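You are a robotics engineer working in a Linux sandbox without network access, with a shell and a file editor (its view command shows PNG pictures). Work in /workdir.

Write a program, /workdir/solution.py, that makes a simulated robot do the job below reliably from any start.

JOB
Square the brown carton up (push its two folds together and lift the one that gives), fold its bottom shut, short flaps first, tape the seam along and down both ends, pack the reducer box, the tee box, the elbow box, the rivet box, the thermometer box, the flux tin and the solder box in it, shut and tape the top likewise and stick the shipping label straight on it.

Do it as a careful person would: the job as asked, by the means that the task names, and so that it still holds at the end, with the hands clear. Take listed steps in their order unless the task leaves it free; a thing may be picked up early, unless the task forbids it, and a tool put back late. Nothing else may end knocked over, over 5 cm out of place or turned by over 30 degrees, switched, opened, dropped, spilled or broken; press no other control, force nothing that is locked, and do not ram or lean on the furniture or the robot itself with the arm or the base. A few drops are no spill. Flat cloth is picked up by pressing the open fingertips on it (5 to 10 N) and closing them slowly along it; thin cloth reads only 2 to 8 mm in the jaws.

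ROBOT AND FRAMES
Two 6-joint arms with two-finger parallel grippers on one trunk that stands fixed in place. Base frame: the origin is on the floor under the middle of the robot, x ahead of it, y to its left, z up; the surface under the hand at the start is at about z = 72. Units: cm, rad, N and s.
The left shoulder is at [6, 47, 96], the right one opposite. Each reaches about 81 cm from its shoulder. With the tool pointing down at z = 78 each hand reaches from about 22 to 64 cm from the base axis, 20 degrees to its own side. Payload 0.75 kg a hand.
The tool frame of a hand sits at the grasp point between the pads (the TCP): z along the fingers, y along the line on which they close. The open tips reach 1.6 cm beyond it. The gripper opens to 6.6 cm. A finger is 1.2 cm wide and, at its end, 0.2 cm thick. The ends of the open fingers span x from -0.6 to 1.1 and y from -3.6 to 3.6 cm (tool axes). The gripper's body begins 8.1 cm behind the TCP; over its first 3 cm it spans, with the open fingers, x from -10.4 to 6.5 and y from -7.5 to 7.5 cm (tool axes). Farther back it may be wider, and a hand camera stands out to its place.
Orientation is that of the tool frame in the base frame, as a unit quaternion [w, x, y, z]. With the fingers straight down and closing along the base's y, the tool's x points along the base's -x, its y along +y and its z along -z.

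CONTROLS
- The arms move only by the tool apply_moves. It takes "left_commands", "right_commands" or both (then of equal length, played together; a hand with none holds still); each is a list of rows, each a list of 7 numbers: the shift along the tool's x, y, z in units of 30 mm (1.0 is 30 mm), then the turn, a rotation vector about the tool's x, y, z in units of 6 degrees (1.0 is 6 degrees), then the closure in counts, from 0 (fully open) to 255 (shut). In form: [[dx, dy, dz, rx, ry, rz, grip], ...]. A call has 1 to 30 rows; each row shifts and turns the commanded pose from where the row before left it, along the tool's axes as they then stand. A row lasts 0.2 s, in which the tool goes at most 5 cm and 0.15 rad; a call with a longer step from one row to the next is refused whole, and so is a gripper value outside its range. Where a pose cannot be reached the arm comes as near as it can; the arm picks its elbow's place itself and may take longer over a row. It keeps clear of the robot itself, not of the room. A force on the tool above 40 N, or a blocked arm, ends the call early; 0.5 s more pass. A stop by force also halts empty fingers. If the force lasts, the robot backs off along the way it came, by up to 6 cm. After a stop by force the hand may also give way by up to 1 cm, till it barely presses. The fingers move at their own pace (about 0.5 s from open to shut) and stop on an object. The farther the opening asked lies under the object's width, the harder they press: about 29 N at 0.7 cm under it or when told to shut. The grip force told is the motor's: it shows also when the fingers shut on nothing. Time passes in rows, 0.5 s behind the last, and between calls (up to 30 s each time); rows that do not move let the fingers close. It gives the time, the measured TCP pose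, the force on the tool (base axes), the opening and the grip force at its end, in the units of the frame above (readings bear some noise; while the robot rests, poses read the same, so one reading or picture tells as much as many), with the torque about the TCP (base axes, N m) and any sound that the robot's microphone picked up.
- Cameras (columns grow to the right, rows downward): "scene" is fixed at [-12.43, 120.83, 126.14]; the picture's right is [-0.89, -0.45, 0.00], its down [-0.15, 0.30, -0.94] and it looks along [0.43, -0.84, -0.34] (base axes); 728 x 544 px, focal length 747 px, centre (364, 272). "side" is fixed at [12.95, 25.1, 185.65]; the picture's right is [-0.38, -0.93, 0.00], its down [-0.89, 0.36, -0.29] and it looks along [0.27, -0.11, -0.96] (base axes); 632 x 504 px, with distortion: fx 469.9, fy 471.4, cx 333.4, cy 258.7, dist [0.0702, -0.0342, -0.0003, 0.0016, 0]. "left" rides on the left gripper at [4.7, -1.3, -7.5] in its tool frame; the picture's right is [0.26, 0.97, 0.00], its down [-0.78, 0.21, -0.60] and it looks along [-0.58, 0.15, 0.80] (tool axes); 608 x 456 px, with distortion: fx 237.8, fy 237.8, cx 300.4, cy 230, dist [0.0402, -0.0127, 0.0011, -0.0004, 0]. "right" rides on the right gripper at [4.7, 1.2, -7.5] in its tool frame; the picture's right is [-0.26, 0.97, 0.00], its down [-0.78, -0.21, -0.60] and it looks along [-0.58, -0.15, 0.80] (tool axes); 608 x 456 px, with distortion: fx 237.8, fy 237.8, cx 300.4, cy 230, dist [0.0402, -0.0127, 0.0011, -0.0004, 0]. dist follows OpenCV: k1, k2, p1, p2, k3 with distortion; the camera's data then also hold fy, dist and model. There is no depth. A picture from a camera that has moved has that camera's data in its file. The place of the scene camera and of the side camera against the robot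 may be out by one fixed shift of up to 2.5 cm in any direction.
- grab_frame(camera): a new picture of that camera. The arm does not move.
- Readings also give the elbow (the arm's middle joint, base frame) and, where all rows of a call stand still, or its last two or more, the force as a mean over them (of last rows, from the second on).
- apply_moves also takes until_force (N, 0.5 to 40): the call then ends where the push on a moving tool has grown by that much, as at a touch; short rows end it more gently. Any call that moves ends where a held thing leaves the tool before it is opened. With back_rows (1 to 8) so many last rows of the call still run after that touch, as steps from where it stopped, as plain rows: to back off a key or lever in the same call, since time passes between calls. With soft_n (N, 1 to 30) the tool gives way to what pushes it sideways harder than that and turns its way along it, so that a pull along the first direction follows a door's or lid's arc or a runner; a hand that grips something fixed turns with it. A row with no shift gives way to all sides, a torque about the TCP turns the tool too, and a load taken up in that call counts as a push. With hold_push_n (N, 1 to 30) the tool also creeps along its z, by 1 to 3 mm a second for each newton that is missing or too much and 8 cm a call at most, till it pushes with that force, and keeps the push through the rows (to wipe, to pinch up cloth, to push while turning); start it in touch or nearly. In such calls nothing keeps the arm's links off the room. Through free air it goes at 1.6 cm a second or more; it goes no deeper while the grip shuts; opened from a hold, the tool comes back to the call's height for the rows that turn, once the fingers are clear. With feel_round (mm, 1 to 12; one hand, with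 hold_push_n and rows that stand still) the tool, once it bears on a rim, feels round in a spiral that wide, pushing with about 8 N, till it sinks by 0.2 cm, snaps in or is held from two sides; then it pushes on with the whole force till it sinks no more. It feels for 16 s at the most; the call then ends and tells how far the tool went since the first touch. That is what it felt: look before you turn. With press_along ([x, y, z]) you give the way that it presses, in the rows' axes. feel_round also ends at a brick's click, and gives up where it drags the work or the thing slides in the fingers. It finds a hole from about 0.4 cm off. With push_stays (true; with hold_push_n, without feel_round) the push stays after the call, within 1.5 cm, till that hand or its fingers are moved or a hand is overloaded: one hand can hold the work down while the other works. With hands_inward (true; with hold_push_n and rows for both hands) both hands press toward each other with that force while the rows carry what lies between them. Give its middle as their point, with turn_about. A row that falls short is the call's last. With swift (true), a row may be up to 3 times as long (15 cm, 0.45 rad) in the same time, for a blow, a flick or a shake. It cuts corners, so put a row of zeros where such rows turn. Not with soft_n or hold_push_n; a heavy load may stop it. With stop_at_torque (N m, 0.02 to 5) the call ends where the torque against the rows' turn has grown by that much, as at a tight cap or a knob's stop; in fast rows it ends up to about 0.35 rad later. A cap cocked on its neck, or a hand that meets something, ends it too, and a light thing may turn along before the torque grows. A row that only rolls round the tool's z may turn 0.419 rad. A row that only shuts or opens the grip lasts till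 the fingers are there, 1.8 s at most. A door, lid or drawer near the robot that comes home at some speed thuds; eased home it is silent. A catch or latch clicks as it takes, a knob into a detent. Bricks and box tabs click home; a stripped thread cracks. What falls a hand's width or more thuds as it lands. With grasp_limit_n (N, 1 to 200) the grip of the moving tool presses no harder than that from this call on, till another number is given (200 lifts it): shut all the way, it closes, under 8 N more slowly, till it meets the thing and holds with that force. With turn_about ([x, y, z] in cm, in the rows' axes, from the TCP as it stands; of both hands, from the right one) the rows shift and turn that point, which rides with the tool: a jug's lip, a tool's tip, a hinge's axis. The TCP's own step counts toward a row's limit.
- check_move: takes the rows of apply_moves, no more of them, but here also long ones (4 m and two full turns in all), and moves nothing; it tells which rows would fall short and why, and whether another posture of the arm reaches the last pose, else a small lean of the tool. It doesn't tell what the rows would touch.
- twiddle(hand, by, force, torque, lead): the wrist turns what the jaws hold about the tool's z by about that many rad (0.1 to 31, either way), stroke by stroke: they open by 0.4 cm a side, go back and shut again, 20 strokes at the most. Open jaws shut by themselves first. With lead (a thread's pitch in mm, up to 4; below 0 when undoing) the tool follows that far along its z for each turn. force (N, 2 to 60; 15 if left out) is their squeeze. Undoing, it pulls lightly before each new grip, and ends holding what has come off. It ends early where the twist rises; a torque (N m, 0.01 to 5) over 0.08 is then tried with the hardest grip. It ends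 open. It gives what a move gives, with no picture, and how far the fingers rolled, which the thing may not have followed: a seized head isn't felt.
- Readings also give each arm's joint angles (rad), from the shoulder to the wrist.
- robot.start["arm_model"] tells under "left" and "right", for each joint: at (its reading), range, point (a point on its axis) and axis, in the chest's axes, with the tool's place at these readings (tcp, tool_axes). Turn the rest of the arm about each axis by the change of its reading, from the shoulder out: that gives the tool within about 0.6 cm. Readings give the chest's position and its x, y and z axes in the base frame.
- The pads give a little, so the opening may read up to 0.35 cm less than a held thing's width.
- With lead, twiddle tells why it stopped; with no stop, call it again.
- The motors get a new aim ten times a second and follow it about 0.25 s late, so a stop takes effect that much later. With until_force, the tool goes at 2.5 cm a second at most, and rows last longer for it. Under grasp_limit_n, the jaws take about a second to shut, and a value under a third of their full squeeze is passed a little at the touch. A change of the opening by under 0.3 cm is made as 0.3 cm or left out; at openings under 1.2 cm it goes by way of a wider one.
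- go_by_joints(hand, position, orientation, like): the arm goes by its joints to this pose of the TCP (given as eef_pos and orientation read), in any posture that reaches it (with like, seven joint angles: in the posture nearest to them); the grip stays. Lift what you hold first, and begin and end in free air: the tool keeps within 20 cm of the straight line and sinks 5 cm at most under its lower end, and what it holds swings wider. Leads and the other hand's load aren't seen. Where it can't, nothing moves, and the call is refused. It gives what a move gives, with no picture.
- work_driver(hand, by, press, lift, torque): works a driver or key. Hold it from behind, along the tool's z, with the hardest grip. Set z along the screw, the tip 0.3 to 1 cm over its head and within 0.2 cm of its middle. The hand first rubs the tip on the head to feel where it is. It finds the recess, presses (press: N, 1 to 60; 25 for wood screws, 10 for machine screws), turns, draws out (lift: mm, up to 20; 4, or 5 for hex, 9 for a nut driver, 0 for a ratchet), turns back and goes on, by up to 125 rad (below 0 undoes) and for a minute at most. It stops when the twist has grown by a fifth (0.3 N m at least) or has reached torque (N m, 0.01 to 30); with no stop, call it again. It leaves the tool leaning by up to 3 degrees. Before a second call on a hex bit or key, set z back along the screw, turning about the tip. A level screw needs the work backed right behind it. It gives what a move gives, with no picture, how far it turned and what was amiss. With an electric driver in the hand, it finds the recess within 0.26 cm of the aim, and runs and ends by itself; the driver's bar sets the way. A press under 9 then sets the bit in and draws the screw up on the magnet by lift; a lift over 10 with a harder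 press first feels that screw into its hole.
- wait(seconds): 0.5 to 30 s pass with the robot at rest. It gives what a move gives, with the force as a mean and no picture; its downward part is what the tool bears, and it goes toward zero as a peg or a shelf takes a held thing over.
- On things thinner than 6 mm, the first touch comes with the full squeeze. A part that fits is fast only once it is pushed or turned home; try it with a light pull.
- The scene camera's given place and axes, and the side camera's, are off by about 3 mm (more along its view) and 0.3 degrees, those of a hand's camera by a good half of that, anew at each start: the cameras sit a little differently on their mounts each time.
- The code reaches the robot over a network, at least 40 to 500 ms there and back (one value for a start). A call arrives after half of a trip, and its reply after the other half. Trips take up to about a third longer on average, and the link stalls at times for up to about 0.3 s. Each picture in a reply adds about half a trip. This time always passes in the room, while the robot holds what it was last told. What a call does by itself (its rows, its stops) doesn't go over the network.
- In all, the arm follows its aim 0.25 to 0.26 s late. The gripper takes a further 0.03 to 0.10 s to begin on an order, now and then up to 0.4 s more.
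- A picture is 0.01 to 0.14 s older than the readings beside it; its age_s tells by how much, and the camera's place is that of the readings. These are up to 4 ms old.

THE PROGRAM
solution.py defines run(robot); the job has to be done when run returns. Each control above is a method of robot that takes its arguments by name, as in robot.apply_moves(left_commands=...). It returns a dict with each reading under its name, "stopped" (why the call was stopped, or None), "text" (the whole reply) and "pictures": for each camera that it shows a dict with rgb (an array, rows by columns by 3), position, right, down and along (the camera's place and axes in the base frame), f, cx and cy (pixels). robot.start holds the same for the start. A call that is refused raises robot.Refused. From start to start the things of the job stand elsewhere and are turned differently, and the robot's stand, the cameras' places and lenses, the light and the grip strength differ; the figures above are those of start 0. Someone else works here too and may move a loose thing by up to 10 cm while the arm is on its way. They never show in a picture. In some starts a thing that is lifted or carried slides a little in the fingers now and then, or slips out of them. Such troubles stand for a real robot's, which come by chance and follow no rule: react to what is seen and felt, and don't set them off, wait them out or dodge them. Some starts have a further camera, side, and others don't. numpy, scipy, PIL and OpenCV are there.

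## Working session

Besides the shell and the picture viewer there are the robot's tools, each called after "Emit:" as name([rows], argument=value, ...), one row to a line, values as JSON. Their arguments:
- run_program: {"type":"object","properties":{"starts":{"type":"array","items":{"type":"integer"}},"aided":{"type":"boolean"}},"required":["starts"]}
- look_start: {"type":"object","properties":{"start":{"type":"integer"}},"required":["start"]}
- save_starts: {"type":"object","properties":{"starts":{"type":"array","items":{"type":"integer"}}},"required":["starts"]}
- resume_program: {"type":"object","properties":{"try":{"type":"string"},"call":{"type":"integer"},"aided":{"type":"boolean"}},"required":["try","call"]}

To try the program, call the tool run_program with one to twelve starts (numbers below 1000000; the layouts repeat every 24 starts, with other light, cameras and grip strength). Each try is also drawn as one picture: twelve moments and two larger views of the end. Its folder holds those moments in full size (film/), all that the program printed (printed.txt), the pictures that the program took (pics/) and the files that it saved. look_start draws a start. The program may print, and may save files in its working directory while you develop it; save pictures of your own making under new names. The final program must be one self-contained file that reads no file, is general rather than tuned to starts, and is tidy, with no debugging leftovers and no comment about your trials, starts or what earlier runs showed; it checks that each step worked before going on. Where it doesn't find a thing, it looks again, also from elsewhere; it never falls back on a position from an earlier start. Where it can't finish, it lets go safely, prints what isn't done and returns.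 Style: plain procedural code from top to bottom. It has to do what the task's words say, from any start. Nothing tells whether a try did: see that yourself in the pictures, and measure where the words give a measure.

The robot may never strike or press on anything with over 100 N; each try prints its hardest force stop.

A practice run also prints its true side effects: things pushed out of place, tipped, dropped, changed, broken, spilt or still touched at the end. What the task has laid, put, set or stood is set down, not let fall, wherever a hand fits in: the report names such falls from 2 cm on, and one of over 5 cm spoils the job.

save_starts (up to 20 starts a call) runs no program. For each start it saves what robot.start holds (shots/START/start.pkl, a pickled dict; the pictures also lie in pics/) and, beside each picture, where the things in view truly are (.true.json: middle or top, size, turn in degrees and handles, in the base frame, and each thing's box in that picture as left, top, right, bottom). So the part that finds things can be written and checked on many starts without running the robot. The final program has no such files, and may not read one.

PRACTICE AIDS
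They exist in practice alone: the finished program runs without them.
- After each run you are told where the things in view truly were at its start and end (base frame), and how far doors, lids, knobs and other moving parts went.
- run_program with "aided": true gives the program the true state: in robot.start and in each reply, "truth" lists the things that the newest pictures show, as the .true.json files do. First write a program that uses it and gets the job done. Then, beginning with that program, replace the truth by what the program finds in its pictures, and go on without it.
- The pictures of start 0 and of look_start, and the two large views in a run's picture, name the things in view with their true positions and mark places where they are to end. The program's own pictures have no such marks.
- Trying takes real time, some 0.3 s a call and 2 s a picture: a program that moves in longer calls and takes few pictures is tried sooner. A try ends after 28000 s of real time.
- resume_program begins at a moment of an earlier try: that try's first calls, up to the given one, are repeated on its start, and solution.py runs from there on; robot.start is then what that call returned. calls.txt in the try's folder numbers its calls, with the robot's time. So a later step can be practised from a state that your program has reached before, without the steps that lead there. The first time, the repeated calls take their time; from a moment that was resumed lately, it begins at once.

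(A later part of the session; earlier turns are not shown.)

```bash
cd /workdir/dev; cat lib1.py
```

```text
import numpy as np, cv2, time, pickle
from scipy.spatial.transform import Rotation as Rot
np.set_printoptions(precision=2, suppress=True, linewidth=160)
def A(*a): return np.array(a,float)
def q2R(q): return Rot.from_quat([q[1],q[2],q[3],q[0]]).as_matrix()
def R2q(R):
    q=Rot.from_matrix(R).as_quat(); return [float(q[3]),float(q[0]),float(q[1]),float(q[2])]
def rot(ax,deg): return Rot.from_euler(ax,deg,degrees=True).as_matrix()
def rv(v): return Rot.from_rotvec(v).as_matrix()
def logR(R): return Rot.from_matrix(R).as_rotvec()
def unit(v): v=np.array(v,float); return v/np.linalg.norm(v)
def frame(z,y):
    z=unit(z); y=np.array(y,float); y=unit(y-z*(y@z)); return np.column_stack([np.cross(y,z),y,z])
DOWN=np.diag([-1.,1,-1])
SH={'left':A(6,47,96),'right':A(6,-47,96)}
L1=np.hypot(30,5.955); A1=np.arctan2(5.955,30); L2=30.0; L3=19.97
LO=A(-3.054,-1.815,0.035,-3.054,-1.8326,-3.054); HI=A(3.054,1.2217,3.1067,3.054,2.199,3.054)
GIVE=np.radians(A(.78,.2,.17,2,.33,2.5))
def Rz(a): c,s=np.cos(a),np.sin(a); return np.array([[c,-s,0],[s,c,0],[0,0,1]])
def Ry(a): c,s=np.cos(a),np.sin(a); return np.array([[c,0,s],[0,1,0],[-s,0,c]])
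def fk(h,q,full=False):
    s=1 if h=='right' else -1
    B=Rz(s*q[0]); e=SH[h]+B@Ry(q[1]+A1)@A(0,0,L1)
    F=B@Ry(q[1]+q[2]); w=e+F@A(0,0,L2)
    R=F@Rz(s*q[3])@Ry(q[4])@Rz(s*q[5])
    return (w+R@A(0,0,L3),R,e,w) if full else (w+R@A(0,0,L3),R)
def ik(h,p,R,near=None):
    s=1 if h=='right' else -1
    w=p-L3*R[:,2]-SH[h]; d=np.linalg.norm(w)
    if d>L1+L2-1e-6: return None
    az=np.arctan2(w[1],w[0]); ph=np.arctan2(np.hypot(w[0],w[1]),w[2])
    a=ph-np.arccos((L1*L1+d*d-L2*L2)/(2*L1*d)); b=ph+np.arccos((L2*L2+d*d-L1*L1)/(2*L2*d))
    M=(Rz(az)@Ry(b)).T@R
    out=[]
    for sg in (1,-1):
        q5=sg*np.arccos(np.clip(M[2,2],-1,1)); q4=np.arctan2(sg*M[1,2],sg*M[0,2]); q6=np.arctan2(sg*M[2,1],-sg*M[2,0])
        out.append(A(s*az,a-A1,b-a+A1,s*q4,q5,s*q6))
    if near is None: return out[0]
    return min(out,key=lambda q:np.abs(q-near).sum())
def q6(r,h): return np.delete(np.array(r[h+'_joint angles']),2)
class S: pass
OFFS={8:([-1.2,-.76,.7,4.08,-1.45,2.02],[-.99,-.53,.65,4.11,-1.88,-.7]),11:([-.6,.75,-1.27,1.24,2.47,2.47],[.33,.35,.75,.27,-2.7,-.17])}
def init(robot,start=None):
    S.robot=robot; S.r=robot.start; S.cmd={}; S.q={}; S.grip={}; S.log=[]; S.obst={}; S.push={}; S.rec=[]; S.n=0; S.T={}; S.pics={}; S.fresh=[]; S.sent={}; S.sgn={h:np.zeros(6) for h in SH}; S.bias={h:np.zeros(6) for h in SH}
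    S.off={h:np.radians(OFFS[start][i]) if start is not None else np.zeros(6) for i,h in enumerate(SH)}
    for h in SH:
        sync(h); S.grip[h]=0 if S.r[h+'_opening']>6.4 else (255 if S.r[h+'_grasp_force']>5 or S.r[h+'_opening']<0.1 else gcount(S.r[h+'_opening']))
    upd(robot.start)
def gcount(w): return float(np.clip(255*(1-w/6.6),0,255))
def upd(g):
    for t in g.get('truth') or []: S.T[t['name'].replace('brown carton ','')]=t
def meas(h): return fk(h,q6(S.r,h)+S.off[h])
def sync(h): S.push[h]=np.zeros(6); S.cmd[h]=meas(h); S.q[h]=q6(S.r,h)+S.off[h]; S.sent[h]=fk(h,q6(S.r,h))
def lead(h,q,sgn):
    T=4.4*np.hypot(*(fk(h,q,True)[3]-SH[h])[:2])/42
    return np.radians(A(.12,.15+.09*T,.47,.2,.25,.12)*sgn-A(0,.1*T,0,0,0,0))
def force(h): return np.array(S.r[h+'_wrist_force'])
def note(*a):
    with open('log.txt','a') as f: print(*a,file=f)
def show(tag,*hs):
    s=f"[{S.n} {S.r['clock']:.0f}] {tag}"
    for h in hs:
        p,R=meas(h); s+=f" {h[0]} p{p.round(1)} d{(p-S.cmd[h][0]).round(1)} a{np.degrees(np.linalg.norm(logR(R@S.cmd[h][1].T))):.0f} F{force(h).round(0)} o{S.r[h+'_opening']:.1f} q{q6(S.r,h).round(1)}"
    if S.r['stopped']: s+=' STOP '+S.r['stopped'][11:80]
    if 'short' in S.r['text']: s+=' SHORT '+[l for l in S.r['text'].split('\n') if 'short' in l][0][55:170]
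    for l in S.r['text'].split('\n'):
        if 'sound' in l or 'heard' in l: s+=' '+l
    note(' '.join(s.split()).replace('[ ','['))
def solve(h,p,R,near):
    for k in range(40):
        q=ik(h,p,R,near)
        if q is not None: break
        p=p+0.3*unit(SH[h]-(p-L3*R[:,2]))
    if k: note('   beyond reach',h,p.round(1),k*0.3)
    alt=q.copy(); alt[3]+=np.pi; alt[4]*=-1; alt[5]+=np.pi
    for c in (q,alt):
        for j in (3,5): c[j]+=2*np.pi*np.round((near[j]-c[j])/(2*np.pi))
    q=min(q,alt,key=lambda c:np.abs(c-near).sum())
    if (q-S.off[h]<LO).any() or (q-S.off[h]>HI).any(): note('   limit',h,q)
    return q
def play(tr,tag='',free=False,**kw):
    """tr: hand -> list of (q,grip), one per row; q true joint angles"""
    n=max(len(v) for v in tr.values())
    for h,v in tr.items():
        w=min((clear(h,*fk(h,q),6.6*(1-g/255))+(i,) for i,(q,g,f) in enumerate(v)))
        if w[0]<0.3: note(f'   CLEAR {h} {w[0]:.1f} {w[1]} row {w[2]}')
        if getattr(S,'P',None) is not None:
            w=min(bclear(h,*fk(h,q),S.P)+(i,) for i,(q,g,f) in enumerate(v))
            if w[0]<0.4: note(f'   BOXCLEAR {tag} {h} {w}')
    w=min(hclear(*[fk(h,tr[h][min(i,len(tr[h])-1)][0] if h in tr else S.q[h]) for h in SH])+(i,) for i in range(n))
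    if w[0]<1: note(f'   HANDCLEAR {tag} {w}')
    for i0 in range(0,n,30):
        args={}; sent={}
        for h,v in tr.items():
            v=(v+[v[-1]]*n)[:n][i0:i0+30]; sent[h]=[S.sent[h]]; rows=[]
            for q,g,f in v:
                S.sgn[h]=np.clip(S.sgn[h]+(q-S.q[h])/0.002,-1,1); S.q[h]=q; S.grip[h]=g
                p0,R0=sent[h][-1]; S.push[h]=f; p,R=fk(h,np.clip(q-S.off[h]-S.bias[h]+lead(h,q,S.sgn[h])+(GIVE*(jac(h,q).T@f) if f.any() else 0),LO+0.004,HI-0.004))
                d=R0.T@(p-p0); w=logR(R0.T@R); d*=min(1,4.95/(np.linalg.norm(d)+1e-9)); w*=min(1,0.149/(np.linalg.norm(w)+1e-9))
                rows.append([*map(float,d/3),*map(float,np.degrees(w)/6),float(g)]); sent[h].append((p0+R0@d,R0@rv(w)))
            args[h+'_commands']=rows; S.sent[h]=sent[h][-1]; S.cmd[h]=fk(h,S.q[h])
        S.r=S.robot.apply_moves(**args,**kw); S.n+=1
        why=S.r['stopped'] or ''
        if not why:
            for h in tr: S.rec.append((h,ik(h,*S.sent[h],q6(S.r,h)),q6(S.r,h),force(h),np.array(S.r[h+'_wrist_torque'])))
        for h in tr:
            if why or h+' hand out of reach' in S.r['text']: sync(h)
            if "row's line" in why:
                k=min(int(why.split('row ')[1].split()[0]),len(sent[h])-1); (a,_),(b,R)=sent[h][k-1],sent[h][k]
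                if np.linalg.norm(b-a)>1e-3: u=unit(b-a); S.sent[h]=(a+u*((S.sent[h][0]-a)@u),R)
        show(tag,*tr)
        if 'SHORT' in open('log.txt').read().split('\n')[-2]:
            for h in tr: sync(h)
        if why: return False
    if free:
        for h in tr: S.bias[h]+=0.6*np.clip(q6(S.r,h)+S.off[h]-S.q[h],-0.02,0.02)*A(1,1,1,0.3,1,0.3)
    return True
def go(tag='',step=4.0,ang=0.125,n=None,hold=0,kw={},joint=False,free=False,**way):
    """way: hand -> list of (p,R[,grip]) waypoints (same count for both hands)"""
    tr={h:[] for h in way}; cur={h:(*S.cmd[h],S.grip[h],S.push[h]) for h in way}; qc={h:S.q[h] for h in way}
    way={h:(v if isinstance(v,list) else [v]) for h,v in way.items()}
    for k in range(max(len(v) for v in way.values())):
        nx={}
        for h,v in way.items():
            w=v[min(k,len(v)-1)]
            nx[h]=(cur[h][0] if w[0] is None else np.array(w[0],float),cur[h][1] if len(w)<2 or w[1] is None else w[1],w[2] if len(w)>2 and w[2] is not None else cur[h][2],np.r_[w[3],np.zeros(6)][:6] if len(w)>3 else np.zeros(6))
        if joint:
            qt={h:(joint[h] if isinstance(joint,dict) and h in joint else ik(h,*nx[h][:2],qc[h]*A(1,1,1,0.5,3,0.5))) for h in way}; m=1
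            for h in way:
                if qt[h][4]*qc[h][4]<0: hop(h,qt[h]); qc[h]=qt[h]
            for h in way:
                F=[fk(h,qc[h]+(qt[h]-qc[h])*s) for s in np.linspace(0,1,21)]
                m=max(m,*[int(np.ceil(20*max(np.linalg.norm(b[0]-a[0])/step,np.linalg.norm(logR(a[1].T@b[1]))/ang))) for a,b in zip(F,F[1:])],int(np.abs(qt[h]-qc[h]).max()/0.16))
            for h in way:
                tr[h]+=[(qc[h]+(qt[h]-qc[h])*i/m,nx[h][2],nx[h][3]) for i in range(1,m+1)]; qc[h]=qt[h]
        else:
            m=n or max(1,*[int(np.ceil(max(np.linalg.norm(nx[h][3]-cur[h][3])/3,np.linalg.norm(nx[h][0]-cur[h][0])/step,np.linalg.norm(logR(cur[h][1].T@nx[h][1]))/ang))) for h in way])
            for h in way:
                d=logR(cur[h][1].T@nx[h][1])
                for i in range(1,m+1):
                    qc[h]=solve(h,cur[h][0]+(nx[h][0]-cur[h][0])*i/m,cur[h][1]@rv(d*i/m),qc[h]); tr[h].append((qc[h],nx[h][2],cur[h][3]+(nx[h][3]-cur[h][3])*i/m))
        cur=nx
    for h in tr: tr[h]+=[tr[h][-1]]*hold
    return play(tr,tag,free,**kw)
def settle(*hs,tol=0.2):
    for it in range(2):
        bad=[h for h in hs if np.linalg.norm(meas(h)[0]-S.cmd[h][0])>tol]
        if not bad: break
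        for h in bad:
            e=S.q[h]-q6(S.r,h)-S.off[h]; S.sgn[h]=np.where(np.abs(e)>0.002,np.sign(e),S.sgn[h])
        play({h:[(S.q[h],S.grip[h],S.push[h])]*2 for h in bad},'settle',True)
def snap(*cams):
    for c in cams:
        g=S.robot.grab_frame(camera=c); S.n+=1; upd(g); S.pics[c]=g['pictures'][c]; S.fresh=[t['name'].replace('brown carton ','') for t in g.get('truth') or []]
    return S.pics[cams[-1]]
def state():
    s=''
    for k in S.fresh:
        t=S.T[k]
        if 'now' in t: s+=f" {k.replace(' flap','').replace('bottom','b').replace('top','t')}={t['now']:.0f}"
        if k in('brown carton','red tape gun'): s+=f" {k}:{t['centre']} y{t['yaw']} t{t.get('tilt')} {t['size']}"
    note('   truth',s)
def hand(az,tilt,roll=0):
    """tool leaning by tilt from straight down toward azimuth az; roll 0: camera mount on the leading side"""
    return rot('z',az)@rot('y',-tilt)@DOWN@rot('z',roll)
def tip(p,R): return np.array(p,float)-1.6*R[:,2]
Z=A(0,0,1)
def keep(*cams):
    snap(*cams)
    S.log.append(dict(n=S.n,r={k:v for k,v in S.r.items() if k not in('pictures','truth')},cmd=dict(S.cmd),pics={c:S.pics[c] for c in cams},T={k:S.T[k] for k in S.fresh}))
def dump(): pickle.dump(S.log,open('keep.pkl','wb')); pickle.dump(S.rec,open('rec.pkl','wb'))

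def ck(name):
    note('CHECKPOINT',name,'call',S.n)
    pickle.dump({k:v for k,v in vars(S).items() if k[0]!='_' and k not in('robot','r','log','pics','rec')},open(f'ck_{name}.pkl','wb'))
def resume(robot,run,name):
    init(robot)
    for k,v in pickle.load(open(f'/workdir/runs/{run}/ck_{name}.pkl','rb')).items(): setattr(S,k,v)
    S.push={h:np.r_[f,np.zeros(6)][:6] for h,f in S.push.items()}
def jac(h,q):
    p,R=fk(h,q); J=np.zeros((6,6))
    for j in range(6):
        p2,R2=fk(h,q+1e-5*np.eye(6)[j]); J[:3,j]=(p2-p)/1e-3; J[3:,j]=logR(R2@R.T)/1e-5
    return J

def grid(*ax): return np.stack(np.meshgrid(*ax,indexing='ij'),-1).reshape(-1,3)
def handpts(h,w):
    P=[(a*(0.6+0.36*min(s,6)),b*(w/2+c*(0.2+0.4*min(s,6))),1.6-s) for s in (0,1,2,3,4,5,6,8) for a in(-1,1) for b in(-1,1) for c in(0,1)]
    cy=1.2 if h=='right' else -1.3
    return np.vstack([P,grid([-2.3,2.3],np.linspace(-7.5,7.5,7),[-8.1,-10.5]),grid([-2.5,2.5],[-3,3],[-12,-15,-18,-21]),
        grid([4.4,6.6],[cy-1,cy+1],[-7,-9]),grid([-6,-8.5,-10.8],[-2.2,2.2],[-10.3,-13.5])])
def boxdist(P,b):
    c,R,s=b; d=np.abs((P-c)@R)-np.array(s)/2
    return np.linalg.norm(np.maximum(d,0),axis=1)+np.minimum(d.max(1),0)
def clear(h,p,R,w,obst=None):
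    P=handpts(h,w)@R.T+p
    return min([(P[64:,2].min()-72,'table')]+[(boxdist(P,b).min(),k) for k,b in (obst or S.obst).items()])
ITEMS=['reducer box','tee box','elbow box','rivet box','thermometer box','flux tin','solder box']
def obstacles():
    for k in ITEMS+['order board','tape board']:
        if k in S.T: t=S.T[k]; S.obst[k]=(A(*t['centre']),rot('z',t['yaw']),t['size'])
    if 'red tape gun' in S.T:
        t=S.T['red tape gun']; R=rot('z',t['yaw']); c=A(*t['centre'])
        S.obst['roll']=(c+R@A(1.5,1,0),R,(9.5,10.5,5.8)); S.obst['handle']=(c+R@A(-9.4,-1.8,0),R,(12,3.4,3.4))
    if S.r["right_grasp_force"]>5 and S.r["right_opening"]>1.5: S.obst.pop("roll",0); S.obst.pop("handle",0)
    S.obst["platform"]=(A(-10,0,73),np.eye(3),(54,130,20))
def cart():
    c=S.T['brown carton']; C=A(*c['centre']); C[2]=72; ex=rot('z',c['yaw'])@A(1,0,0)
    return C,ex,np.cross(Z,ex),c['yaw']
def at(p,R,g=None,f=(0,0,0)): return (tip(p,R),R,g,f)
def edge(p,R,g=None,f=(0,0,0)): return (np.array(p,float)-R@A(-0.6,0,1.6),R,g,f)

def branches(h,poses):
    """joint paths of both wrist postures along the poses, each with its margin (rad) to limits and singularity"""
    out=[]; P=[poses[0][:2]]
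    for a,b in zip(poses,poses[1:]):
        d=logR(a[1].T@b[1]); m=int(max(np.linalg.norm(d)/0.15,np.linalg.norm(b[0]-a[0])/3))+1
        P+=[(a[0]+(b[0]-a[0])*i/m,a[1]@rv(d*i/m)) for i in range(1,m+1)]
    q0=ik(h,*P[0])
    if q0 is None: return [(-9,None)]
    for fl in (0,1):
        q=q0.copy()
        if fl: q[3]-=np.pi*np.sign(q[3]); q[4]*=-1; q[5]-=np.pi*np.sign(q[5])
        Q=[q]
        for p,R in P[1:]:
            q=ik(h,p,R,Q[-1])
            if q is None: return [(-9,None)]
            alt=q.copy(); alt[3]+=np.pi; alt[4]*=-1; alt[5]+=np.pi
            for c in (q,alt):
                for j in (3,5): c[j]+=2*np.pi*np.round((Q[-1][j]-c[j])/(2*np.pi))
            Q.append(min(q,alt,key=lambda c:np.abs(c-Q[-1]).sum()))
        Q=np.array(Q); Qr=Q-S.off[h]
        out.append((min((Qr-LO).min(),(HI-Qr).min(),np.abs(Q[:,4]).min()*1.5),Q))
    return sorted(out,key=lambda o:-o[0])

ROLLER=A(14.2,-5.1,0); GRIPAT=A(-5.8,-1.8,-0.8)
def gunpose(p,az,beta):
    """gun frame (origin, axes u v n) with the roller axis at p, travelling toward azimuth az, handle raised by beta"""
    X=rot('z',az)@A(1,0,0); b=np.radians(beta); u=-X*np.cos(b)-Z*np.sin(b); v=-X*np.sin(b)+Z*np.cos(b)
    G=np.column_stack([u,v,np.cross(u,v)]); return np.array(p,float)-G@ROLLER,G
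def inhand(tau=56):
    t=np.radians(tau); u=A(-np.cos(t),0,np.sin(t)); v=A(0,1,0); return np.column_stack([u,v,np.cross(u,v)])
GUNC=A(-4.65,1.6,5.0)
def gunhand(p,az,beta):
    o,G=gunpose(p,az,beta); R=G@inhand().T; return o-R@GUNC,R
def gstate():
    t=S.T['red tape gun']; p,R=meas('right'); note('   gun',{k:v for k,v in t.items() if k in('centre','yaw','tilt')},'in hand',(R.T@(A(*t['centre'])-p)).round(1),(R.T@(A(*t['handles'][0])-p)).round(1),[k for k in S.fresh if 'tape' in k])
def boxpose():
    """centre of the tube and its axes (long, toward the top, toward the back wall)"""
    c=S.T['brown carton']; C=A(*c['centre']); ex=rot('z',c['yaw'])@A(1,0,0); d=A(*S.T['inside']['centre' if 'centre' in S.T['inside'] else 'top'])-C
    d-=ex*(d@ex); n=rv(-ex*np.arctan2(4.4,8.6))@unit(d)
    return C+8.675*n,np.column_stack([ex,np.cross(n,ex),n])
def wallhand(inward,w,gam=50):
    """tool whose fingertips' line lies in a wall; w: the way the fingers point within the wall"""
    g=np.radians(gam); return frame(np.sin(g)*inward+np.cos(g)*w,np.cross(inward,w))
def plan(**paths):
    """paths: hand -> poses; picks the wrist posture with most room and gives its first joint angles"""
    out={}
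    for h,P in paths.items():
        b=branches(h,P); note('   plan',h,[round(x[0],2) for x in b])
        good=[x for x in b if x[0]>min(0.25,b[0][0]-1e-9)]
        out[h]=min(good,key=lambda x:np.abs(x[1][0]-S.q[h]).sum()+3*(x[1][0][4]*S.q[h][4]<0))[1][0]
    return out
def again(robot,start,n):
    init(robot,start); S.n=n; snap('side'); obstacles()
def boxpose():
    """centre of the tube and its axes (long, toward the top, toward the back wall)"""
    c=S.T['brown carton']; C=A(*c['centre']); ex=rot('z',c['yaw'])@A(1,0,0)
    if 'back wall' in S.fresh: O=(C+A(*S.T['back wall']['centre']))/2
    elif 'left wall' in S.fresh: O=A(*S.T['left wall']['centre'])+12.175*ex
    else: O=A(*S.T['right wall']['centre'])-12.175*ex
    d=O-C; n=unit(d-ex*(d@ex))
    return O,np.column_stack([ex,np.cross(n,ex),n])

class Box:
    """O: middle of the upper hinge plane; X along the seam toward the left hand's end; Y toward the back flap"""
    def __init__(b,O,az): b.O=np.array(O,float); b.az=az; b.X=rot('z',az)@A(1,0,0); b.Y=np.cross(b.X,Z)
    def p(b,x,y,z): return b.O+x*b.X+y*b.Y+z*Z
    def pts(b,left=0,right=0,back=0,front=0):
        P=[]
        for s,a,half,off,U,V in((1,left,8.2,12,b.X,b.Y),(-1,right,8.2,12,b.X,b.Y),(1,back,11.7,8.5,b.Y,b.X),(-1,front,11.7,8.5,b.Y,b.X)):
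            t=np.radians(a)
            for v in np.linspace(-half,half,25):
                P+=[b.O+s*U*(off+0.17-r*np.sin(t))+v*V+r*np.cos(t)*Z for r in (0,2,4,6,7,8,8.5)]+[b.O+s*U*(off+0.35)+v*V-d*Z for d in(2,4,6,8,10)]
        return np.array(P)
def seen():
    O,B=boxpose(); az=S.T['brown carton']['yaw']%180
    return Box(O+5.05*Z,az)
def parts(h):
    cy=1.2 if h=='right' else -1.3
    return dict(rail=((-2.5,-7.5,-10.7),(2.5,7.5,-8.1)),cube=((4.2,cy-1.2,-9.4),(6.6,cy+1.2,-6.8)),link=((2.5,cy-1.2,-10.7),(5.5,cy+1.2,-8.5)),mount=((-10.8,-2.4,-13.8),(-2.5,2.4,-10.2)),body=((-2.8,-3,-22),(2.8,3,-10.5)))
def bclear(h,p,R,P):
    Q=(P-p)@R; out=[]
    for k,(lo,hi) in parts(h).items():
        d=np.maximum(A(*lo)-Q,Q-A(*hi)); out.append((round(float((np.linalg.norm(np.maximum(d,0),axis=1)+np.minimum(d.max(1),0)).min()),1),k))
    return min(out)
def hclear(l,r):
    P=np.vstack([grid(*[np.linspace(a,b,5) for a,b in zip(lo,hi)]) for lo,hi in parts('right').values()]+[handpts('right',3)[:64]])@r[1].T+r[0]
    return bclear('left',l[0],l[1],P)
def back(w,d,up=0): return (w[0]-d*w[1][:,2]+up*Z,)+tuple(w[1:3])

def hop(h,q):
    qr=np.clip(q-S.off[h]-S.bias[h],LO+0.004,HI-0.004); p,R=fk(h,qr)
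    S.r=S.robot.go_by_joints(hand=h,position=[float(v) for v in p],orientation=R2q(R),like=[float(v) for v in np.insert(qr,2,0)]); S.n+=1
    S.q[h]=q; S.cmd[h]=fk(h,q); S.sent[h]=(p,R); S.push[h]=np.zeros(6); show('hop',h)
def crease(a,r,m=27,rest=0):
    """force (N) that holds a flap at angle a at r cm from its hinge"""
    top=(rest+4.9)/0.573
    return m/r*np.clip((a-rest)/(top-rest),0,1)*np.interp(a,[90,120],[1,0.6])
DRY=False
def need(ok,msg):
    if not ok and not DRY: note('ABORT',msg); raise SystemExit
def now(k): return S.T[k]['now']
def onflap(b,U,off,a,r,d=0):
    """point on a flap's outer face (hinge at off along U) and the face's normal"""
    t=np.radians(a); N=U*np.cos(t)+Z*np.sin(t)
    return b.O+off*U+r*(Z*np.cos(t)-U*np.sin(t))+(0.35+d)*N,N
def shortflap(b,s,a,r=5.5,d=0,rest=0,y=0):
    p,N=onflap(b,s*b.X,12,a,r,d+0.15)
    return at(p-0.35*Z+y*b.Y,hand(b.az+90+90*s,np.interp(a,[0,60,130],[32,22,10]))@rot('z',-90*(s>0)),255,-N*crease(a,r,27,rest)*(d<=0))
def fork(b,a,phi,w,r=5.5,d=0,y=3.4,rest=0):
    p,N=onflap(b,-b.X,12,a,r,d+0.15); T=rv(np.cross(b.Y,Z)*np.radians(phi))
    return at(p-0.35*Z+(8.5-y)*b.Y+T@b.Y*w/2,T@hand(b.az,15),gcount(w),-N*crease(a,r,27,rest)*(d<=0))
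def takeover(b,a,r=7,d=0):
    p,N=onflap(b,b.Y,8.5,a,r,d+0.35)
    return at(p+6.5*b.X,hand(b.az+180,25)@rot('z',-90),255,-N*crease(a,r,38)*(d<=0))
def pinch(b,z,w,f=0): return at(b.p(-7,-8.67,z),hand(b.az,20),gcount(w),-f*Z)
def backflap(b,a,r,d=0,f=0):
    p,N=onflap(b,b.Y,8.5,a,r,d)
    return edge(p+7.5*b.X-3.4*(rot('z',35)@b.X),hand(b.az+125,35),0,-N*(f+crease(a,r,38,46))*(d<=0))
def frontflap(b,a,r=6.7,d=0,f=0):
    p,N=onflap(b,-b.Y,8.5,a,r,d)
    return edge(p-4*b.X,hand(b.az-80,np.interp(a,[0,90],[35,25])),255,-N*(f+crease(a,r,38))*(d<=0))
def anchor(b,z,d=0,f=0,w=6.6):
    R=hand(b.az+180,15)@rot('z',-90)
    return at(b.p(12.35+d-w/2*np.cos(np.radians(15)),-1.5,z-w/2*np.sin(np.radians(15))),R,gcount(w),-f*Z)

def hinge(b,a,r,w,y=0,f=0,lean=15,x=-7):
    T=rv(np.cross(b.Y,Z)*np.radians(a))
    return at(b.p(x,8.5,0)+T@((0.17-y)*b.Y+r*Z),T@hand(b.az,lean),gcount(w),-f*Z)
def sideanchor(b,z,d=0,f=0,w=6.6,x=1):
    R=hand(b.az+90,15)@rot('z',-90)
    return at(b.p(x,8.85+d-w/2*np.cos(np.radians(15)),z-w/2*np.sin(np.radians(15))),R,gcount(w),-f*Z)
def frontflap(b,a,r=6.7,d=0,f=0,x=0):
    p,N=onflap(b,-b.Y,8.5,a,r,d)
    return edge(p+x*b.X,hand(b.az-90,np.interp(a,[0,90],[35,25])),255,-N*(f+crease(a,r,38))*(d<=0))
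INH=inhand(0).T@rot('z',180)
def grip(o,G,g=255,f=(0,0,0)): return (o+G@GRIPAT,G@INH,g,f)
RIM=np.array([ROLLER+A(1.15*np.cos(t),1.15*np.sin(t),n) for t in np.linspace(0,2*np.pi,16) for n in(-2.9,2.7)])
def rollover(o0,G0,s,beta=40,turn=-15,up=0):
    yaw=np.degrees(np.arctan2(G0[1,0],G0[0,0])); G1=gunpose(Z,yaw+180+turn,beta)[1]
    G=G0@rv(s*logR(G0.T@G1)); c=ROLLER+A(0,0,-2.9); o=o0+G0@c-G@c
    o[2]=o0[2]-2.9-(RIM@G.T)[:,2].min()+up
    return o,G
def bothflaps(b,z,w,f=0,x=7.5,a=35,t=35): return edge(b.p(x,0,z),hand(b.az+90+a,t)if a else hand(b.az+180,t),gcount(w),-f*Z)
def rollover(o0,G0,s,beta=40,turn=-30,up=0):
    G=rot('z',turn*max(0,s-0.12)/0.88)@G0@rot('y',beta*max(0,s-0.12)/0.88)@rot('x',90*s); c=ROLLER+A(0,0,-2.9); o=o0+G0@c-G@c
    o[2]=o0[2]-2.9-(RIM@G.T)[:,2].min()+up
    return o,G
def holdgun():
    if DRY: S.gc=A(5.7,-1.9,-0.5); S.gR=INH.T@rot('y',6); return
    snap('right'); t=S.T['red tape gun']; p,R=meas('right'); c=R.T@(A(*t['centre'])-p); d=R.T@(A(*t['centre'])-A(*t['handles'][0]))
    u=unit(d*A(1,0,1)); v=A(0,-1,0); S.gc=c; S.gR=np.column_stack([u,v,np.cross(u,v)]); note('   gun in hand',c.round(1),d.round(1),'roller',(c+S.gR@ROLLER).round(1))
def roller(b,x,z,beta,f=(0,0),y=0):
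    o,G=gunpose(b.p(x,y,z),b.az,beta); R=G@S.gR.T; p=o-R@S.gc
    F=f[0]*b.X+f[1]*Z
    T=np.cross(b.p(x,y,z)-p,F)
    return (p,R,255,np.r_[F+4*Z,(T+0.6*R[:,2]*(T@R[:,2])+np.cross(o+G@A(1,0,0)-p,4*Z))/100])
def where(b):
    t=S.T['red tape gun']; c=A(*t['centre']); p,R=meas('right'); r=c+R@S.gR@ROLLER-b.O; note('   roller at',A(r@b.X,r@b.Y,r[2]).round(1),[k for k in S.fresh if 'tape' in k])
def standing(B,shut=True):
    return 72-(grid([-12.35,12.35],[-5.75 if shut else -13.55,13.55],[-8.85,8.85])@B.T)[:,2].min()
def tipover(O,B,xy,yaw,c=0,F=10,shut=True):
    """squeezes the end walls and turns the carton a quarter turn away from the robot"""
    k=np.round(B.T@Z); up=k; away=np.cross(up,A(1,0,0)); w=unit(away-up); g=gcount(3)
    RL=wallhand(A(1,0,0),w); RR=wallhand(A(-1,0,0),w)
    def L(O,B,out=0,f=0): return edge(O+B@A(-12.35-out,c,0),B@RL,g,f*B[:,0])
    def R_(O,B,out=0,f=0): return edge(O+B@A(12.35+out,c,0),B@RR,g,-f*B[:,0])
    B1=rot('z',yaw)@np.array([A(1,0,0),away,up]); mid=A(*(O[:2]+xy)/2,O[2]+1.2)
    path=[(O+1.2*Z,B),(mid,B1)]
    for th in range(15,91,15):
        Bt=B1@rot('x',-th); s=th/90; path.append((A(*(mid[:2]*(1-s)+s*A(*xy)),standing(Bt,shut)+1.2),Bt))
    path.append((A(*xy,standing(Bt,shut)-0.1),Bt))
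    q=plan(left=[L(O+8*Z,B,3),L(O,B)]+[L(*p) for p in path],right=[R_(O+8*Z,B,3),R_(O,B)]+[R_(*p) for p in path])
    go('above',joint=q,free=True,left=L(O+8*Z,B,3),right=R_(O+8*Z,B,3))
    go('low',free=True,left=L(O,B,2),right=R_(O,B,2))
    go('in',step=0.7,left=[L(O,B,0.5),L(O,B,0,F)],right=[R_(O,B,0.5),R_(O,B,0,F)])
    for i,j in ((0,5),(5,9)):
        go('carry',step=2,ang=0.1,left=[L(*p,0,F) for p in path[i:j]],right=[R_(*p,0,F) for p in path[i:j]]); snap('scene'); state()
    O,B=path[-1]
    go('out',step=1,left=L(O,B,2.5),right=R_(O,B,2.5)); go('up',left=L(O+9*Z,B,4),right=R_(O+9*Z,B,4)); snap('side'); state()
    return O,B
SLOTS={'reducer box':(-8.1,1),'tee box':(8.2,-1),'elbow box':(8.4,1),'rivet box':(-9.1,-1),'thermometer box':(0.3,1),'flux tin':(-3.6,-1),'solder box':(1.6,-1)}
def packplan(b,c,yaw,size,x,side):
    l,w,h=size; best=None; floor=b.O[2]-9.75; phi=np.radians(20)
    T=rv(np.cross(b.Y,Z)*phi*side)
    for m in(1,-1):
        th=np.interp(m*x,[-9,-4,0,4,9],[-25,-5,12,22,33])
        for turn in((0,90,180,270) if l<5 else (0,180)):
            Rp=hand(yaw+turn,np.clip(th,-22,27)); pp=c+(h/2-1.1)*Z-0.7*Rp[:,2]; inh=Rp.T@(c-pp)
            R=T@hand(b.az+90-90*m,th); cc=b.p(x,side*3.6,0); cc[2]=floor+h/2*np.cos(phi)+w/2*np.sin(phi); p=cc-R@inh
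            g=gcount(min(6.6,w+2))
            down=[(p+dz*Z+dy*side*b.Y+dx*np.sign(x)*b.X*(abs(x)>6),R) for dz,dy,dx in((20.5,-1,-1.5),(15,-0.2,-1.2),(11.5,0.7,-1),(9,0.7,-1),(6.5,-0.4,-1),(4,-0.3,-0.8),(1,0,0),(0,0,0))]
            P=[(pp+9*Z,Rp),(pp,Rp),(pp+21*Z,Rp)]+down
            for mg,Q in branches('left',P):
                if Q is None: continue
                sc=min(mg,0.4)+0.3*min(Q[:,2].min(),1.2)-0.03*np.abs(Q[0]-S.q['left']).sum()-0.3*(Q[0][4]*S.q['left'][4]<0)+0.1*min(2,clear('left',pp,Rp,6.6)[0])+0.2*min(1,bclear('left',p,R,S.P)[0])+0.3*min(1.5,bclear('left',pp,Rp,S.P)[0])
                if best is None or sc>best[0]: best=(sc,Q[0],P,g,(m,turn,round(mg,2),Q[:,2].min().round(2),bclear('left',p,R,S.P)))
    note('   plan',best[4])
    return best[1:4]
SLOTS={'reducer box':(-7.9,1),'tee box':(-8.0,-1),'elbow box':(8.1,1),'rivet box':(7.9,-1),'thermometer box':(0.3,1),'flux tin':(-1.8,-1),'solder box':(3.0,-1)}
SLOTS={'reducer box':(-8.0,1),'tee box':(8.1,-1),'elbow box':(8.2,1),'rivet box':(-8.4,-1),'thermometer box':(0.3,1),'flux tin':(-3.2,-1),'solder box':(1.9,-1)}
def packplan(b,c,yaw,size,x,side):
    l,w,h=size; best=None; floor=b.O[2]-9.75; phi=np.radians(20)
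    for m in(1,-1):
        th=np.interp(m*x,[-8,-4,0,4,8],[-24,-5,12,22,32])
        for turn,tilt in[(a,t) for a in((0,90,180,270) if l<5 else (0,180)) for t in(0,12,-12)]:
            Rp=hand(yaw+turn,np.clip(th,-22,27)); pp=c+(h/2-1.1)*Z-0.7*Rp[:,2]; inh=Rp.T@(c-pp)
            Rp=rv(rot('z',yaw+turn)[:,0]*np.radians(tilt))@Rp; pp=c+(h/2-1.1)*Z-0.7*Rp[:,2]
            g=gcount(min(6.6,w+2)); down=[]
            for dz,s,dx in((21,0.4,3),(14,0.8,2),(10,1,1.5),(4,1,1.2),(1,1,0),(0,1,0)):
                R=rv(np.cross(b.Y,Z)*phi*side*s)@hand(b.az+90-90*m,th*(0.5+0.5*s if th<0 else 1)); cc=b.p(x-dx*np.sign(x)*(abs(x)>6),side*3.8*s,0); cc[2]=floor+h/2*np.cos(phi)+w/2*np.sin(phi)+dz; p=cc-R@inh
                down.append((p,R))
            P=[(pp+9*Z,Rp),(pp,Rp),(pp+21*Z,Rp)]+down
            for mg,Q in branches('left',P):
                if Q is None: continue
                room=bclear('left',pp,Rp,S.P)
                sc=min(mg,0.4)+0.3*min(Q[:,2].min(),1.2)-0.03*np.abs(Q[0]-S.q['left']).sum()-0.3*(Q[0][4]*S.q['left'][4]<0)+0.1*min(2,clear('left',pp,Rp,6.6)[0])+0.2*min(1,bclear('left',p,R,S.P)[0])+0.4*min(1.5,room[0])-0.02*abs(tilt)
                if best is None or sc>best[0]: best=(sc,Q[0],P,g,(m,turn,tilt,round(mg,2),Q[:,2].min().round(2),bclear('left',p,R,S.P),room))
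    note('   plan',best[4])
    return best[1:4]
def inner(b,s,a,r=6.5,d=0):
    t=np.radians(a); N=s*b.Y*np.cos(t)-Z*np.sin(t); p=b.p(0,s*8.5,0)+r*(Z*np.cos(t)+s*b.Y*np.sin(t))-(d+0.6+0.7*max(0,1-a/20))*N
    R=rv(b.Y*np.radians(-25*s*0))@hand(b.az-90*s,0); R=rv(np.cross(-Z,-s*b.X)*np.radians(22))@R
    return at(p,R,255,N*38/7.5*min(1,a/8)*(d<=0))
def gunpts():
    t=np.linspace(0,2*np.pi,12,endpoint=False)
    P=[(3.8+5.35*np.cos(a),0.9+5.35*np.sin(a),n) for a in t for n in(-2.9,2.7)]+[(u,v,n) for u in np.linspace(-15.3,-3,5) for v in(-2.9,-0.7) for n in(-1.7,1.7)]+list(RIM[::3])+[(-4,3,-2.9),(-4,-4,-2.9),(9,-3,2.7)]
    return S.gc+np.array(P)@S.gR.T
def hclear(l,r):
    P=np.vstack([grid(*[np.linspace(a,b,5) for a,b in zip(lo,hi)]) for lo,hi in parts('right').values()]+[handpts('right',3)[:64]]+([gunpts()] if getattr(S,'gun',0) else []))@r[1].T+r[0]
    F=handpts('left',6.6)[:64]@l[1].T+l[0]
    return min(bclear('left',l[0],l[1],P),(round(float(np.linalg.norm(P[:,None]-F[None],axis=2).min()),1),'finger'))
def rollerat(b):
    p,R=meas('right'); r=p+R@(S.gc+S.gR@ROLLER)-b.O; return A(r@b.X,r@b.Y,r[2])
def trace(b,tag,way,loose,step=0.5,hold=0):
    """rolls along the way; loose marks the box axes in which nothing holds the roller, so that its error there is corrected"""
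    c=S.corr; ok=go(tag,step=step,hold=hold,right=[roller(b,x+c[0],z+c[2],be,f,c[1]) for x,z,be,f in way])
    at_=rollerat(b); e=A(way[-1][0],0,way[-1][1])-at_; S.corr=c+0.8*np.clip(e,-1.5,1.5)*A(*loose); note('   roller',at_.round(1),'corr',S.corr.round(1))
    if not ok: sync('left')
    return at_ if ok else None
def trueroller(b):
    if DRY: return
    snap('right'); t=S.T['red tape gun']; c=A(*t['centre']); d=unit(c-A(*t['handles'][0])); p,R=meas('right')
    n=unit(np.cross(d,-R[:,1])); a=np.arctan2(1.8,9.3); w=np.cross(n,d); u=d*np.cos(a)-w*np.sin(a); v=np.cross(n,u)
    r=c+14.2*u-5.1*v-b.O; note('   TRUE roller',A(r@b.X,r@b.Y,r[2]).round(1),'beta',np.degrees(np.arctan2(-u[2],-u@b.X)).round(0))
```

```bash
cd /workdir/dev; for f in e5 e10 e9 e17 e18; do echo "#### $f"; cat $f.py; done
```

```text
#### e5
def cart():
    c=S.T['brown carton']; C=A(*c['centre']); C[2]=72; ex=rot('z',c['yaw'])@A(1,0,0)
    return C,ex,np.cross(Z,ex),c['yaw']
def at(p,R,g=None,f=(0,0,0)): return (tip(p,R),R,g,f)
def edge(p,R,g=None,f=(0,0,0)): return (np.array(p,float)-R@A(-0.6,0,1.6),R,g,f)
def run(robot):
    init(robot,8); snap('side'); obstacles()
    C,ex,ey,yaw=cart()
    RL=hand(-40,10); RR=hand(40,10)
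    pl=C-7*ex; pr=C+24*ex
    go('above',joint=True,free=True,left=at(pl+11*Z,RL,255),right=at(pr+11*Z,RR,255))
    go('low',free=True,left=at(pl+2.5*Z,RL),right=at(pr+2.5*Z,RR))
    d=A(-6.5,0,0)
    go('drag',step=1,left=[at(pl+0.3*Z,RL),at(pl+d+0.3*Z,RL),at(pl+d+5*Z,RL)],right=[at(pr+0.6*Z,RR),at(pr+d+0.6*Z,RR),at(pr+d+5*Z,RR)])
    snap('scene'); state(); obstacles(); ck('dragged')
    C,ex,ey,yaw=cart()
    Lf=C-12*ex+0.5*ey; Rf=C+29*ex-1.5*ey
    def HL(t): return hand(yaw,t)
    def HR(t): return hand(yaw+180,t)
    RL=HL(22); RR=HR(8); zl=0.45; zr=0.6
    go('above',joint=True,free=True,left=edge(Lf-0.7*ex+6*Z,RL,255),right=edge(Rf+0.7*ex+8*Z,RR,gcount(2.5)))
    go('low',free=True,left=edge(Lf-0.7*ex+2*Z,RL),right=edge(Rf+0.7*ex+2*Z,RR)); settle('left','right')
    go('down',step=0.6,left=edge(Lf-0.7*ex+(zl-0.2)*Z,RL),right=edge(Rf+0.7*ex+zr*Z,RR))
    Rf=Rf+0.15*ex
    go('in',step=0.5,left=edge(Lf+zl*Z,RL),right=edge(Rf+zr*Z,RR))
    for th,F in ((2,10),(2,20),(6,22),(12,20),(20,12),(35,6),(50,4),(65,3),(80,3),(90,3)):
        t=np.radians(th); sh=min(7,17*(1-np.cos(t))*0.9)
        RL=HL(np.interp(th,[35,80],[22,44])); RR=HR(np.interp(th,[20,90],[8,45]))
        go(f'th{th}',step=0.6,left=edge(Lf+sh*ex+np.interp(th,[35,80],[zl,1.5])*Z,RL,None,F*ex),right=edge(Rf+(sh-17*(1-np.cos(t)))*ex+(zr-0.6+17*np.sin(t))*Z,RR,None,-F*ex))
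        if F!=10: snap('scene'); state()
    ck('square')
    dump()
#### e10
def run(robot):
    again(robot,8,41)
    C,ex,ey,yaw=cart()
    p,R=S.cmd['right']; RR=hand(yaw+150,20)
    go('off',step=1.5,right=[(p+1*ex+3*Z,R),at(C+2*ex+21*Z,RR,gcount(4))]); snap('scene'); state()
    C,ex,ey,yaw=cart(); w=np.radians(S.T['left wall']['now']); sh=17*np.cos(w)
    go('press',step=0.6,right=[at(C+sh*ex+(0.75+17*np.sin(w))*Z,RR),at(C+sh*ex+(0.75+17*np.sin(w))*Z,RR,None,-4*Z),at(C+17.8*Z,RR,None,-10*Z-3*ex)]); snap('scene'); state()
    ck('pinned')
    C,ex,ey,yaw=cart()
    H=C-12.35*ex-4.7*ey+10*Z
    def P(a,r): a=np.radians(a); return H+r*(-ey*np.cos(a)+ex*np.sin(a))
    def L(b): return at(P(b,6),hand(yaw+10+b*0.55,75))
    go('to',step=1,left=L(50))
    for a in (80,100,125):
        go(f'fold{a}',step=1,left=[L(b) for b in range(50,a+1,10)]+[L(a)]); snap('scene'); state()
        go('back',step=1,left=[L(b) for b in range(a-10,19,-10)]); snap('scene'); state()
    ck('folded')
    robot.wait(seconds=20); S.n+=1; snap('scene'); state()
    go('out',step=1.5,left=[at(P(30,11),hand(yaw+60,75)),at(C-6*ex-12*ey+10*Z,hand(yaw+60,75)),at(C+9*ex-10.7*ey+10*Z,hand(yaw+60,75))]); snap('scene'); state()
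    go('outward',step=1,left=at(C+15.5*ex-9.7*ey+10*Z,hand(yaw+60,75))); snap('scene'); state()
    go('back',step=1,left=at(C+9*ex-10.7*ey+10*Z,hand(yaw+60,75))); snap('scene'); state()
    p,R=meas('right')
    go('release',step=1,right=(p+3*Z,R)); snap('scene'); state()
#### e9
def run(robot):
    again(robot,8,69)
    O,B=boxpose(); ex,ey,n=B.T; note(O,B.ravel())
    RLb=B.T@wallhand(ex,unit(ey-n)); RRb=B.T@wallhand(-ex,unit(ey-n)); g=gcount(3)
    def L(O,B,out=0,f=0): return edge(O+B@A(-12.35-out,-2,-1),B@RLb,g,f*B[:,0])
    def R_(O,B,out=0,f=0): return edge(O+B@A(12.35+out,-2,1),B@RRb,g,-f*B[:,0])
    B1=rot('z',-90); O1=A(40,-4,82)
    path=[(O+1*Z,B),(O1,B1)]
    for th in (15,30,45,60,75,90):
        t=np.radians(th); path.append((A(40,-4,72+13.55*np.sin(t)+8.85*np.cos(t)+1),B1@rot('x',-th)))
    B2=B1@rot('x',-90)
    path+=[(A(40,-4,86),B2),(A(40,-4,85.55),B2)]
    q=plan(left=[L(O+6*Z,B,3),L(O,B)]+[L(*p) for p in path],right=[R_(O+6*Z,B,4),R_(O,B)]+[R_(*p) for p in path])
    go('back',left=(S.cmd['left'][0]+A(-3,3,0),))
    go('up',left=[(S.cmd['left'][0]+A(-2,8,2),),(S.cmd['left'][0]+A(-2,12,14),)],right=(S.cmd['right'][0]+A(0,-14,4),))
    go('above',joint=q,free=True,left=L(O+8*Z,B,3),right=R_(O+8*Z,B,3))
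    go('low',free=True,left=L(O,B,2),right=R_(O,B,2))
    ck('beside')
    go('in',step=0.7,left=[L(O,B,0.5),L(O,B,0,10)],right=[R_(O,B,0.5),R_(O,B,0,10)]); snap('scene'); state()
    for i,j in ((0,2),(2,5),(5,8),(8,10)):
        go('carry',step=2,ang=0.1,left=[L(*p,0,10) for p in path[i:j]],right=[R_(*p,0,10) for p in path[i:j]]); snap('scene'); state()
    ck('stood')
    go('out',step=1,left=L(*path[-1],3),right=R_(*path[-1],3)); snap('scene','side'); state()
    ck('free')
#### e17
def run(robot):
    again(robot,8,87)
    b=seen(); b2=Box((41,3,b.O[2]),137); note(b.O,b.az); S.P=b.pts(57)
    q=plan(left=[anchor(b,9),anchor(b,0),takeover(b,45),takeover(b,90)],right=[back(shortflap(b,-1,-10,7,d=1),4),shortflap(b,-1,112),fork(b,60,5,6.6),fork(b,92,52,3)])
    go('up',left=(S.cmd['left'][0]+A(0,4,12),),right=(S.cmd['right'][0]+A(0,-8,12),))
    go('above',joint=q,free=True,left=anchor(b,8,0.8),right=back(shortflap(b,-1,-10,7,d=1),4))
    go('low',free=True,step=2,left=anchor(b,5,0.8),right=shortflap(b,-1,-10,7,d=1)); S.P=b.pts(90,0)
    go('near',step=1,left=[anchor(b,2,0.6,2),anchor(b,-0.3,0.4,5),anchor(b,-0.3,0,5)]); S.P=b.pts(90,90)
    for arc in(((0,6.5),(20,6.9)),((40,7),),((60,6.6),),((80,6),(100,5.5),(118,5.2))):
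        go('far',step=1,right=[shortflap(b,-1,a,r) for a,r in arc]); snap('side'); state()
    need(now('right bottom flap')>95,'far flap')
    b=b if DRY else seen(); note(b.O,b.az)
    go('over',step=2.5,right=[shortflap(b,-1,85,5.5,rest=62),shortflap(b,-1,58,5.5,d=0.5),fork(b,60,0,6.6,d=8.5,y=8),fork(b,90,0,6.6,d=10.5)])
    go('low',step=2.5,free=True,right=fork(b,55,5,6.6,d=1.5))
    go('press',step=1,right=[fork(b,a,np.interp(a,[55,90],[5,12]),6.6,rest=62) for a in(62,78,94)]); snap('side'); state()
    go('fork',step=0.5,ang=0.07,right=fork(b,94,32,5)); snap('side'); state()
    go('fork',step=0.5,ang=0.07,right=fork(b,94,50,2.8)); snap('side'); state()
    ck('first'); S.P=b.pts(90,90,47)
    need(now('back bottom flap')>38,'fork')
    go('over',step=2,free=True,left=[anchor(b,2,0.8),anchor(b,10,0.8),takeover(b,47,d=3),takeover(b,47,d=0.8)]); go('take',step=0.6,left=takeover(b,53)); snap('side'); state()
    w=fork(b,90,43,5,d=1.3,y=4.6)
    go('out',step=1,right=[fork(b,90,47,4.5,d=0.3),w]); go('out',step=2,right=[(w[0]-9*b.X,),(w[0]-12*b.X+10*Z,)]); snap('side'); state()
    ck('taken'); S.P=b.pts(90,90,90)
    go('back',step=0.8,left=[takeover(b,a) for a in(65,78,91)]); snap('side'); state()
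    need(now('back bottom flap')>75,'take')
    if not DRY: b=seen()
    mid=[Box(b.O+(b2.O-b.O)*s,b.az+(b2.az-b.az)*s) for s in np.linspace(0,1,5)]
    go('above',joint=True,free=True,right=pinch(b,11,4)); go('low',free=True,right=pinch(b,3,4)); go('pinch',n=3,hold=2,right=pinch(b,3,0))
    go('off',step=1.5,left=[takeover(b,70,d=0.2),takeover(b,50,d=0.2),takeover(b,40,d=3)]); S.P=b2.pts(85,85,46)
    q=plan(left=[back(backflap(b2,40,6.7,d=2),5),backflap(b2,90,6.7)])
    go('above',joint=q,free=True,left=back(backflap(b2,40,6.7,d=2),5))
    go('yaw',step=1.5,ang=0.09,right=[pinch(m,3.2,0) for m in mid[1:]]); go('set',n=2,right=pinch(b2,3,0,3)); snap('side'); state()
    ck('yawed')
    b=b2 if DRY else seen(); S.P=b.pts(90,90,90)
    go('low',free=True,left=backflap(b,40,6.7,d=1))
    go('back',step=0.8,left=[backflap(b,50,6.7),backflap(b,70,6.7),backflap(b,90,6.7,f=6)]); snap('side'); state()
    need(now('back bottom flap')>75,'again')
    go('open',n=2,hold=1,right=pinch(b2,3,4)); go('up',right=pinch(b2,11,4))
    go('above',joint=True,free=True,right=back(frontflap(b,-10,d=1),4)); go('low',free=True,right=frontflap(b,-10,d=1)); S.P=b.pts(90,90,90,90)
    go('front',step=1,right=[frontflap(b,a) for a in(0,20,40,60,75)]+[frontflap(b,90,f=5)]); snap('side'); state()
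    ck('both')
    go('shift',step=1,left=[backflap(b,90,6.7,0.9),backflap(b,90,10.4,0.9),backflap(b,90,10.4,f=12)]); snap('side'); state()
    go('off',right=back(frontflap(b,90,d=1),12)); snap('side','scene'); state()
    ck('held')
#### e18
def run(robot):
    again(robot,8,102)
    b=seen(); b2=Box((41,3,b.O[2]),137); note(b.O,b.az); S.P=b.pts(90,90)
    if DRY: S.cmd['left']=anchor(b,-0.3)[:2]; S.q['left']=ik('left',*S.cmd['left']); S.cmd['right']=shortflap(b,-1,118)[:2]; S.q['right']=ik('right',*S.cmd['right'])
    S.grip['left']=0
    go('over',step=2.5,right=[shortflap(b,-1,85,5.5,rest=62),shortflap(b,-1,58,5.5,d=0.5),shortflap(b,-1,58,5.5,d=4),at(b.p(-7,3,10.5),hand(b.az,15),gcount(4)),hinge(b,0,10.5,4,0.5)])
    go('low',step=2.5,free=True,right=hinge(b,0,4,4,0.5)); settle('right')
    go('press',step=1,right=hinge(b,0,-0.2,2.5,0.5,4)); snap('side'); state()
    go('pinch',n=3,hold=2,right=hinge(b,0,-0.2,0,f=4)); snap('side'); state()
    S.P=b.pts(90,90,90); go('fold',step=0.5,ang=0.08,right=[hinge(b,a,-0.2,0,f=3) for a in(20,40,51)]); snap('side'); state()
    ck('first'); S.P=b.pts(90,90,54)
    need(now('back bottom flap')>38,'fork')
    go('over',step=2,free=True,left=[anchor(b,2,0.8),anchor(b,9,0.8),takeover(b,46,d=3),takeover(b,46,d=0.8)]); go('take',step=0.6,left=takeover(b,53)); snap('side'); state()
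    go('open',n=2,hold=1,right=hinge(b,50,0.3,1.4)); w=hinge(b,50,4.5,1.4,x=-17)
    go('out',step=1.5,right=[hinge(b,50,3,1.4,x=-8),hinge(b,50,4.2,1.4,x=-11),w,(w[0]+8*Z-2*b.X,)]); snap('side'); state()
    ck('taken'); S.P=b.pts(90,90,90)
    go('back',step=0.8,left=[takeover(b,a) for a in(65,78,93)]); snap('side'); state()
    need(now('back bottom flap')>75,'take')
    if not DRY: b=seen()
    mid=[Box(b.O+(b2.O-b.O)*s,b.az+(b2.az-b.az)*s) for s in np.linspace(0,1,5)]
    go('above',joint=True,free=True,right=pinch(b,11,4)); go('low',free=True,right=pinch(b,3,4)); go('pinch',n=3,hold=2,right=pinch(b,3,0))
    go('off',step=1.5,left=[takeover(b,70,d=0.2),takeover(b,50,d=0.2),takeover(b,40,d=3)]); S.P=b2.pts(85,85,46)
    go('away',left=(S.cmd['left'][0]+A(0,14,4),)); snap('side'); state()
    go('yaw',step=1.5,ang=0.09,right=[pinch(m,3.2,0) for m in mid[1:]]); go('set',n=2,right=pinch(b2,3,0,3)); snap('side'); state()
    ck('yawed')
    b=b2 if DRY else seen(); S.P=b.pts(90,90,90)
    q=plan(left=[sideanchor(b,8.5,0.8),sideanchor(b,0)]); go('above',joint=q,free=True,left=sideanchor(b,8.5,0.8))
    go('back',step=1,left=[sideanchor(b,5,0.8,2),sideanchor(b,0.2,0.5,8),sideanchor(b,0.1,0,8)]); snap('side'); state()
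    need(now('back bottom flap')>75,'again')
    go('open',n=2,hold=1,right=pinch(b2,3,4)); go('up',right=pinch(b2,11,4))
    go('above',joint=True,free=True,right=back(frontflap(b,-10,d=1),4)); go('low',free=True,right=frontflap(b,-10,d=1)); S.P=b.pts(90,90,90,90)
    go('front',step=1,right=[frontflap(b,a) for a in(0,20,40,60,75)]+[frontflap(b,92,f=3)]); snap('side'); state()
    ck('both')
    go('off',step=2,right=[frontflap(b,60,d=0.3),frontflap(b,40,d=2),back(frontflap(b,30,d=4),12)],left=[sideanchor(b,3,0.8),sideanchor(b,8,0.8),(sideanchor(b,8,0.8)[0]+A(-5,12,3),)]); snap('side','scene'); state()
    ck('loose')
```

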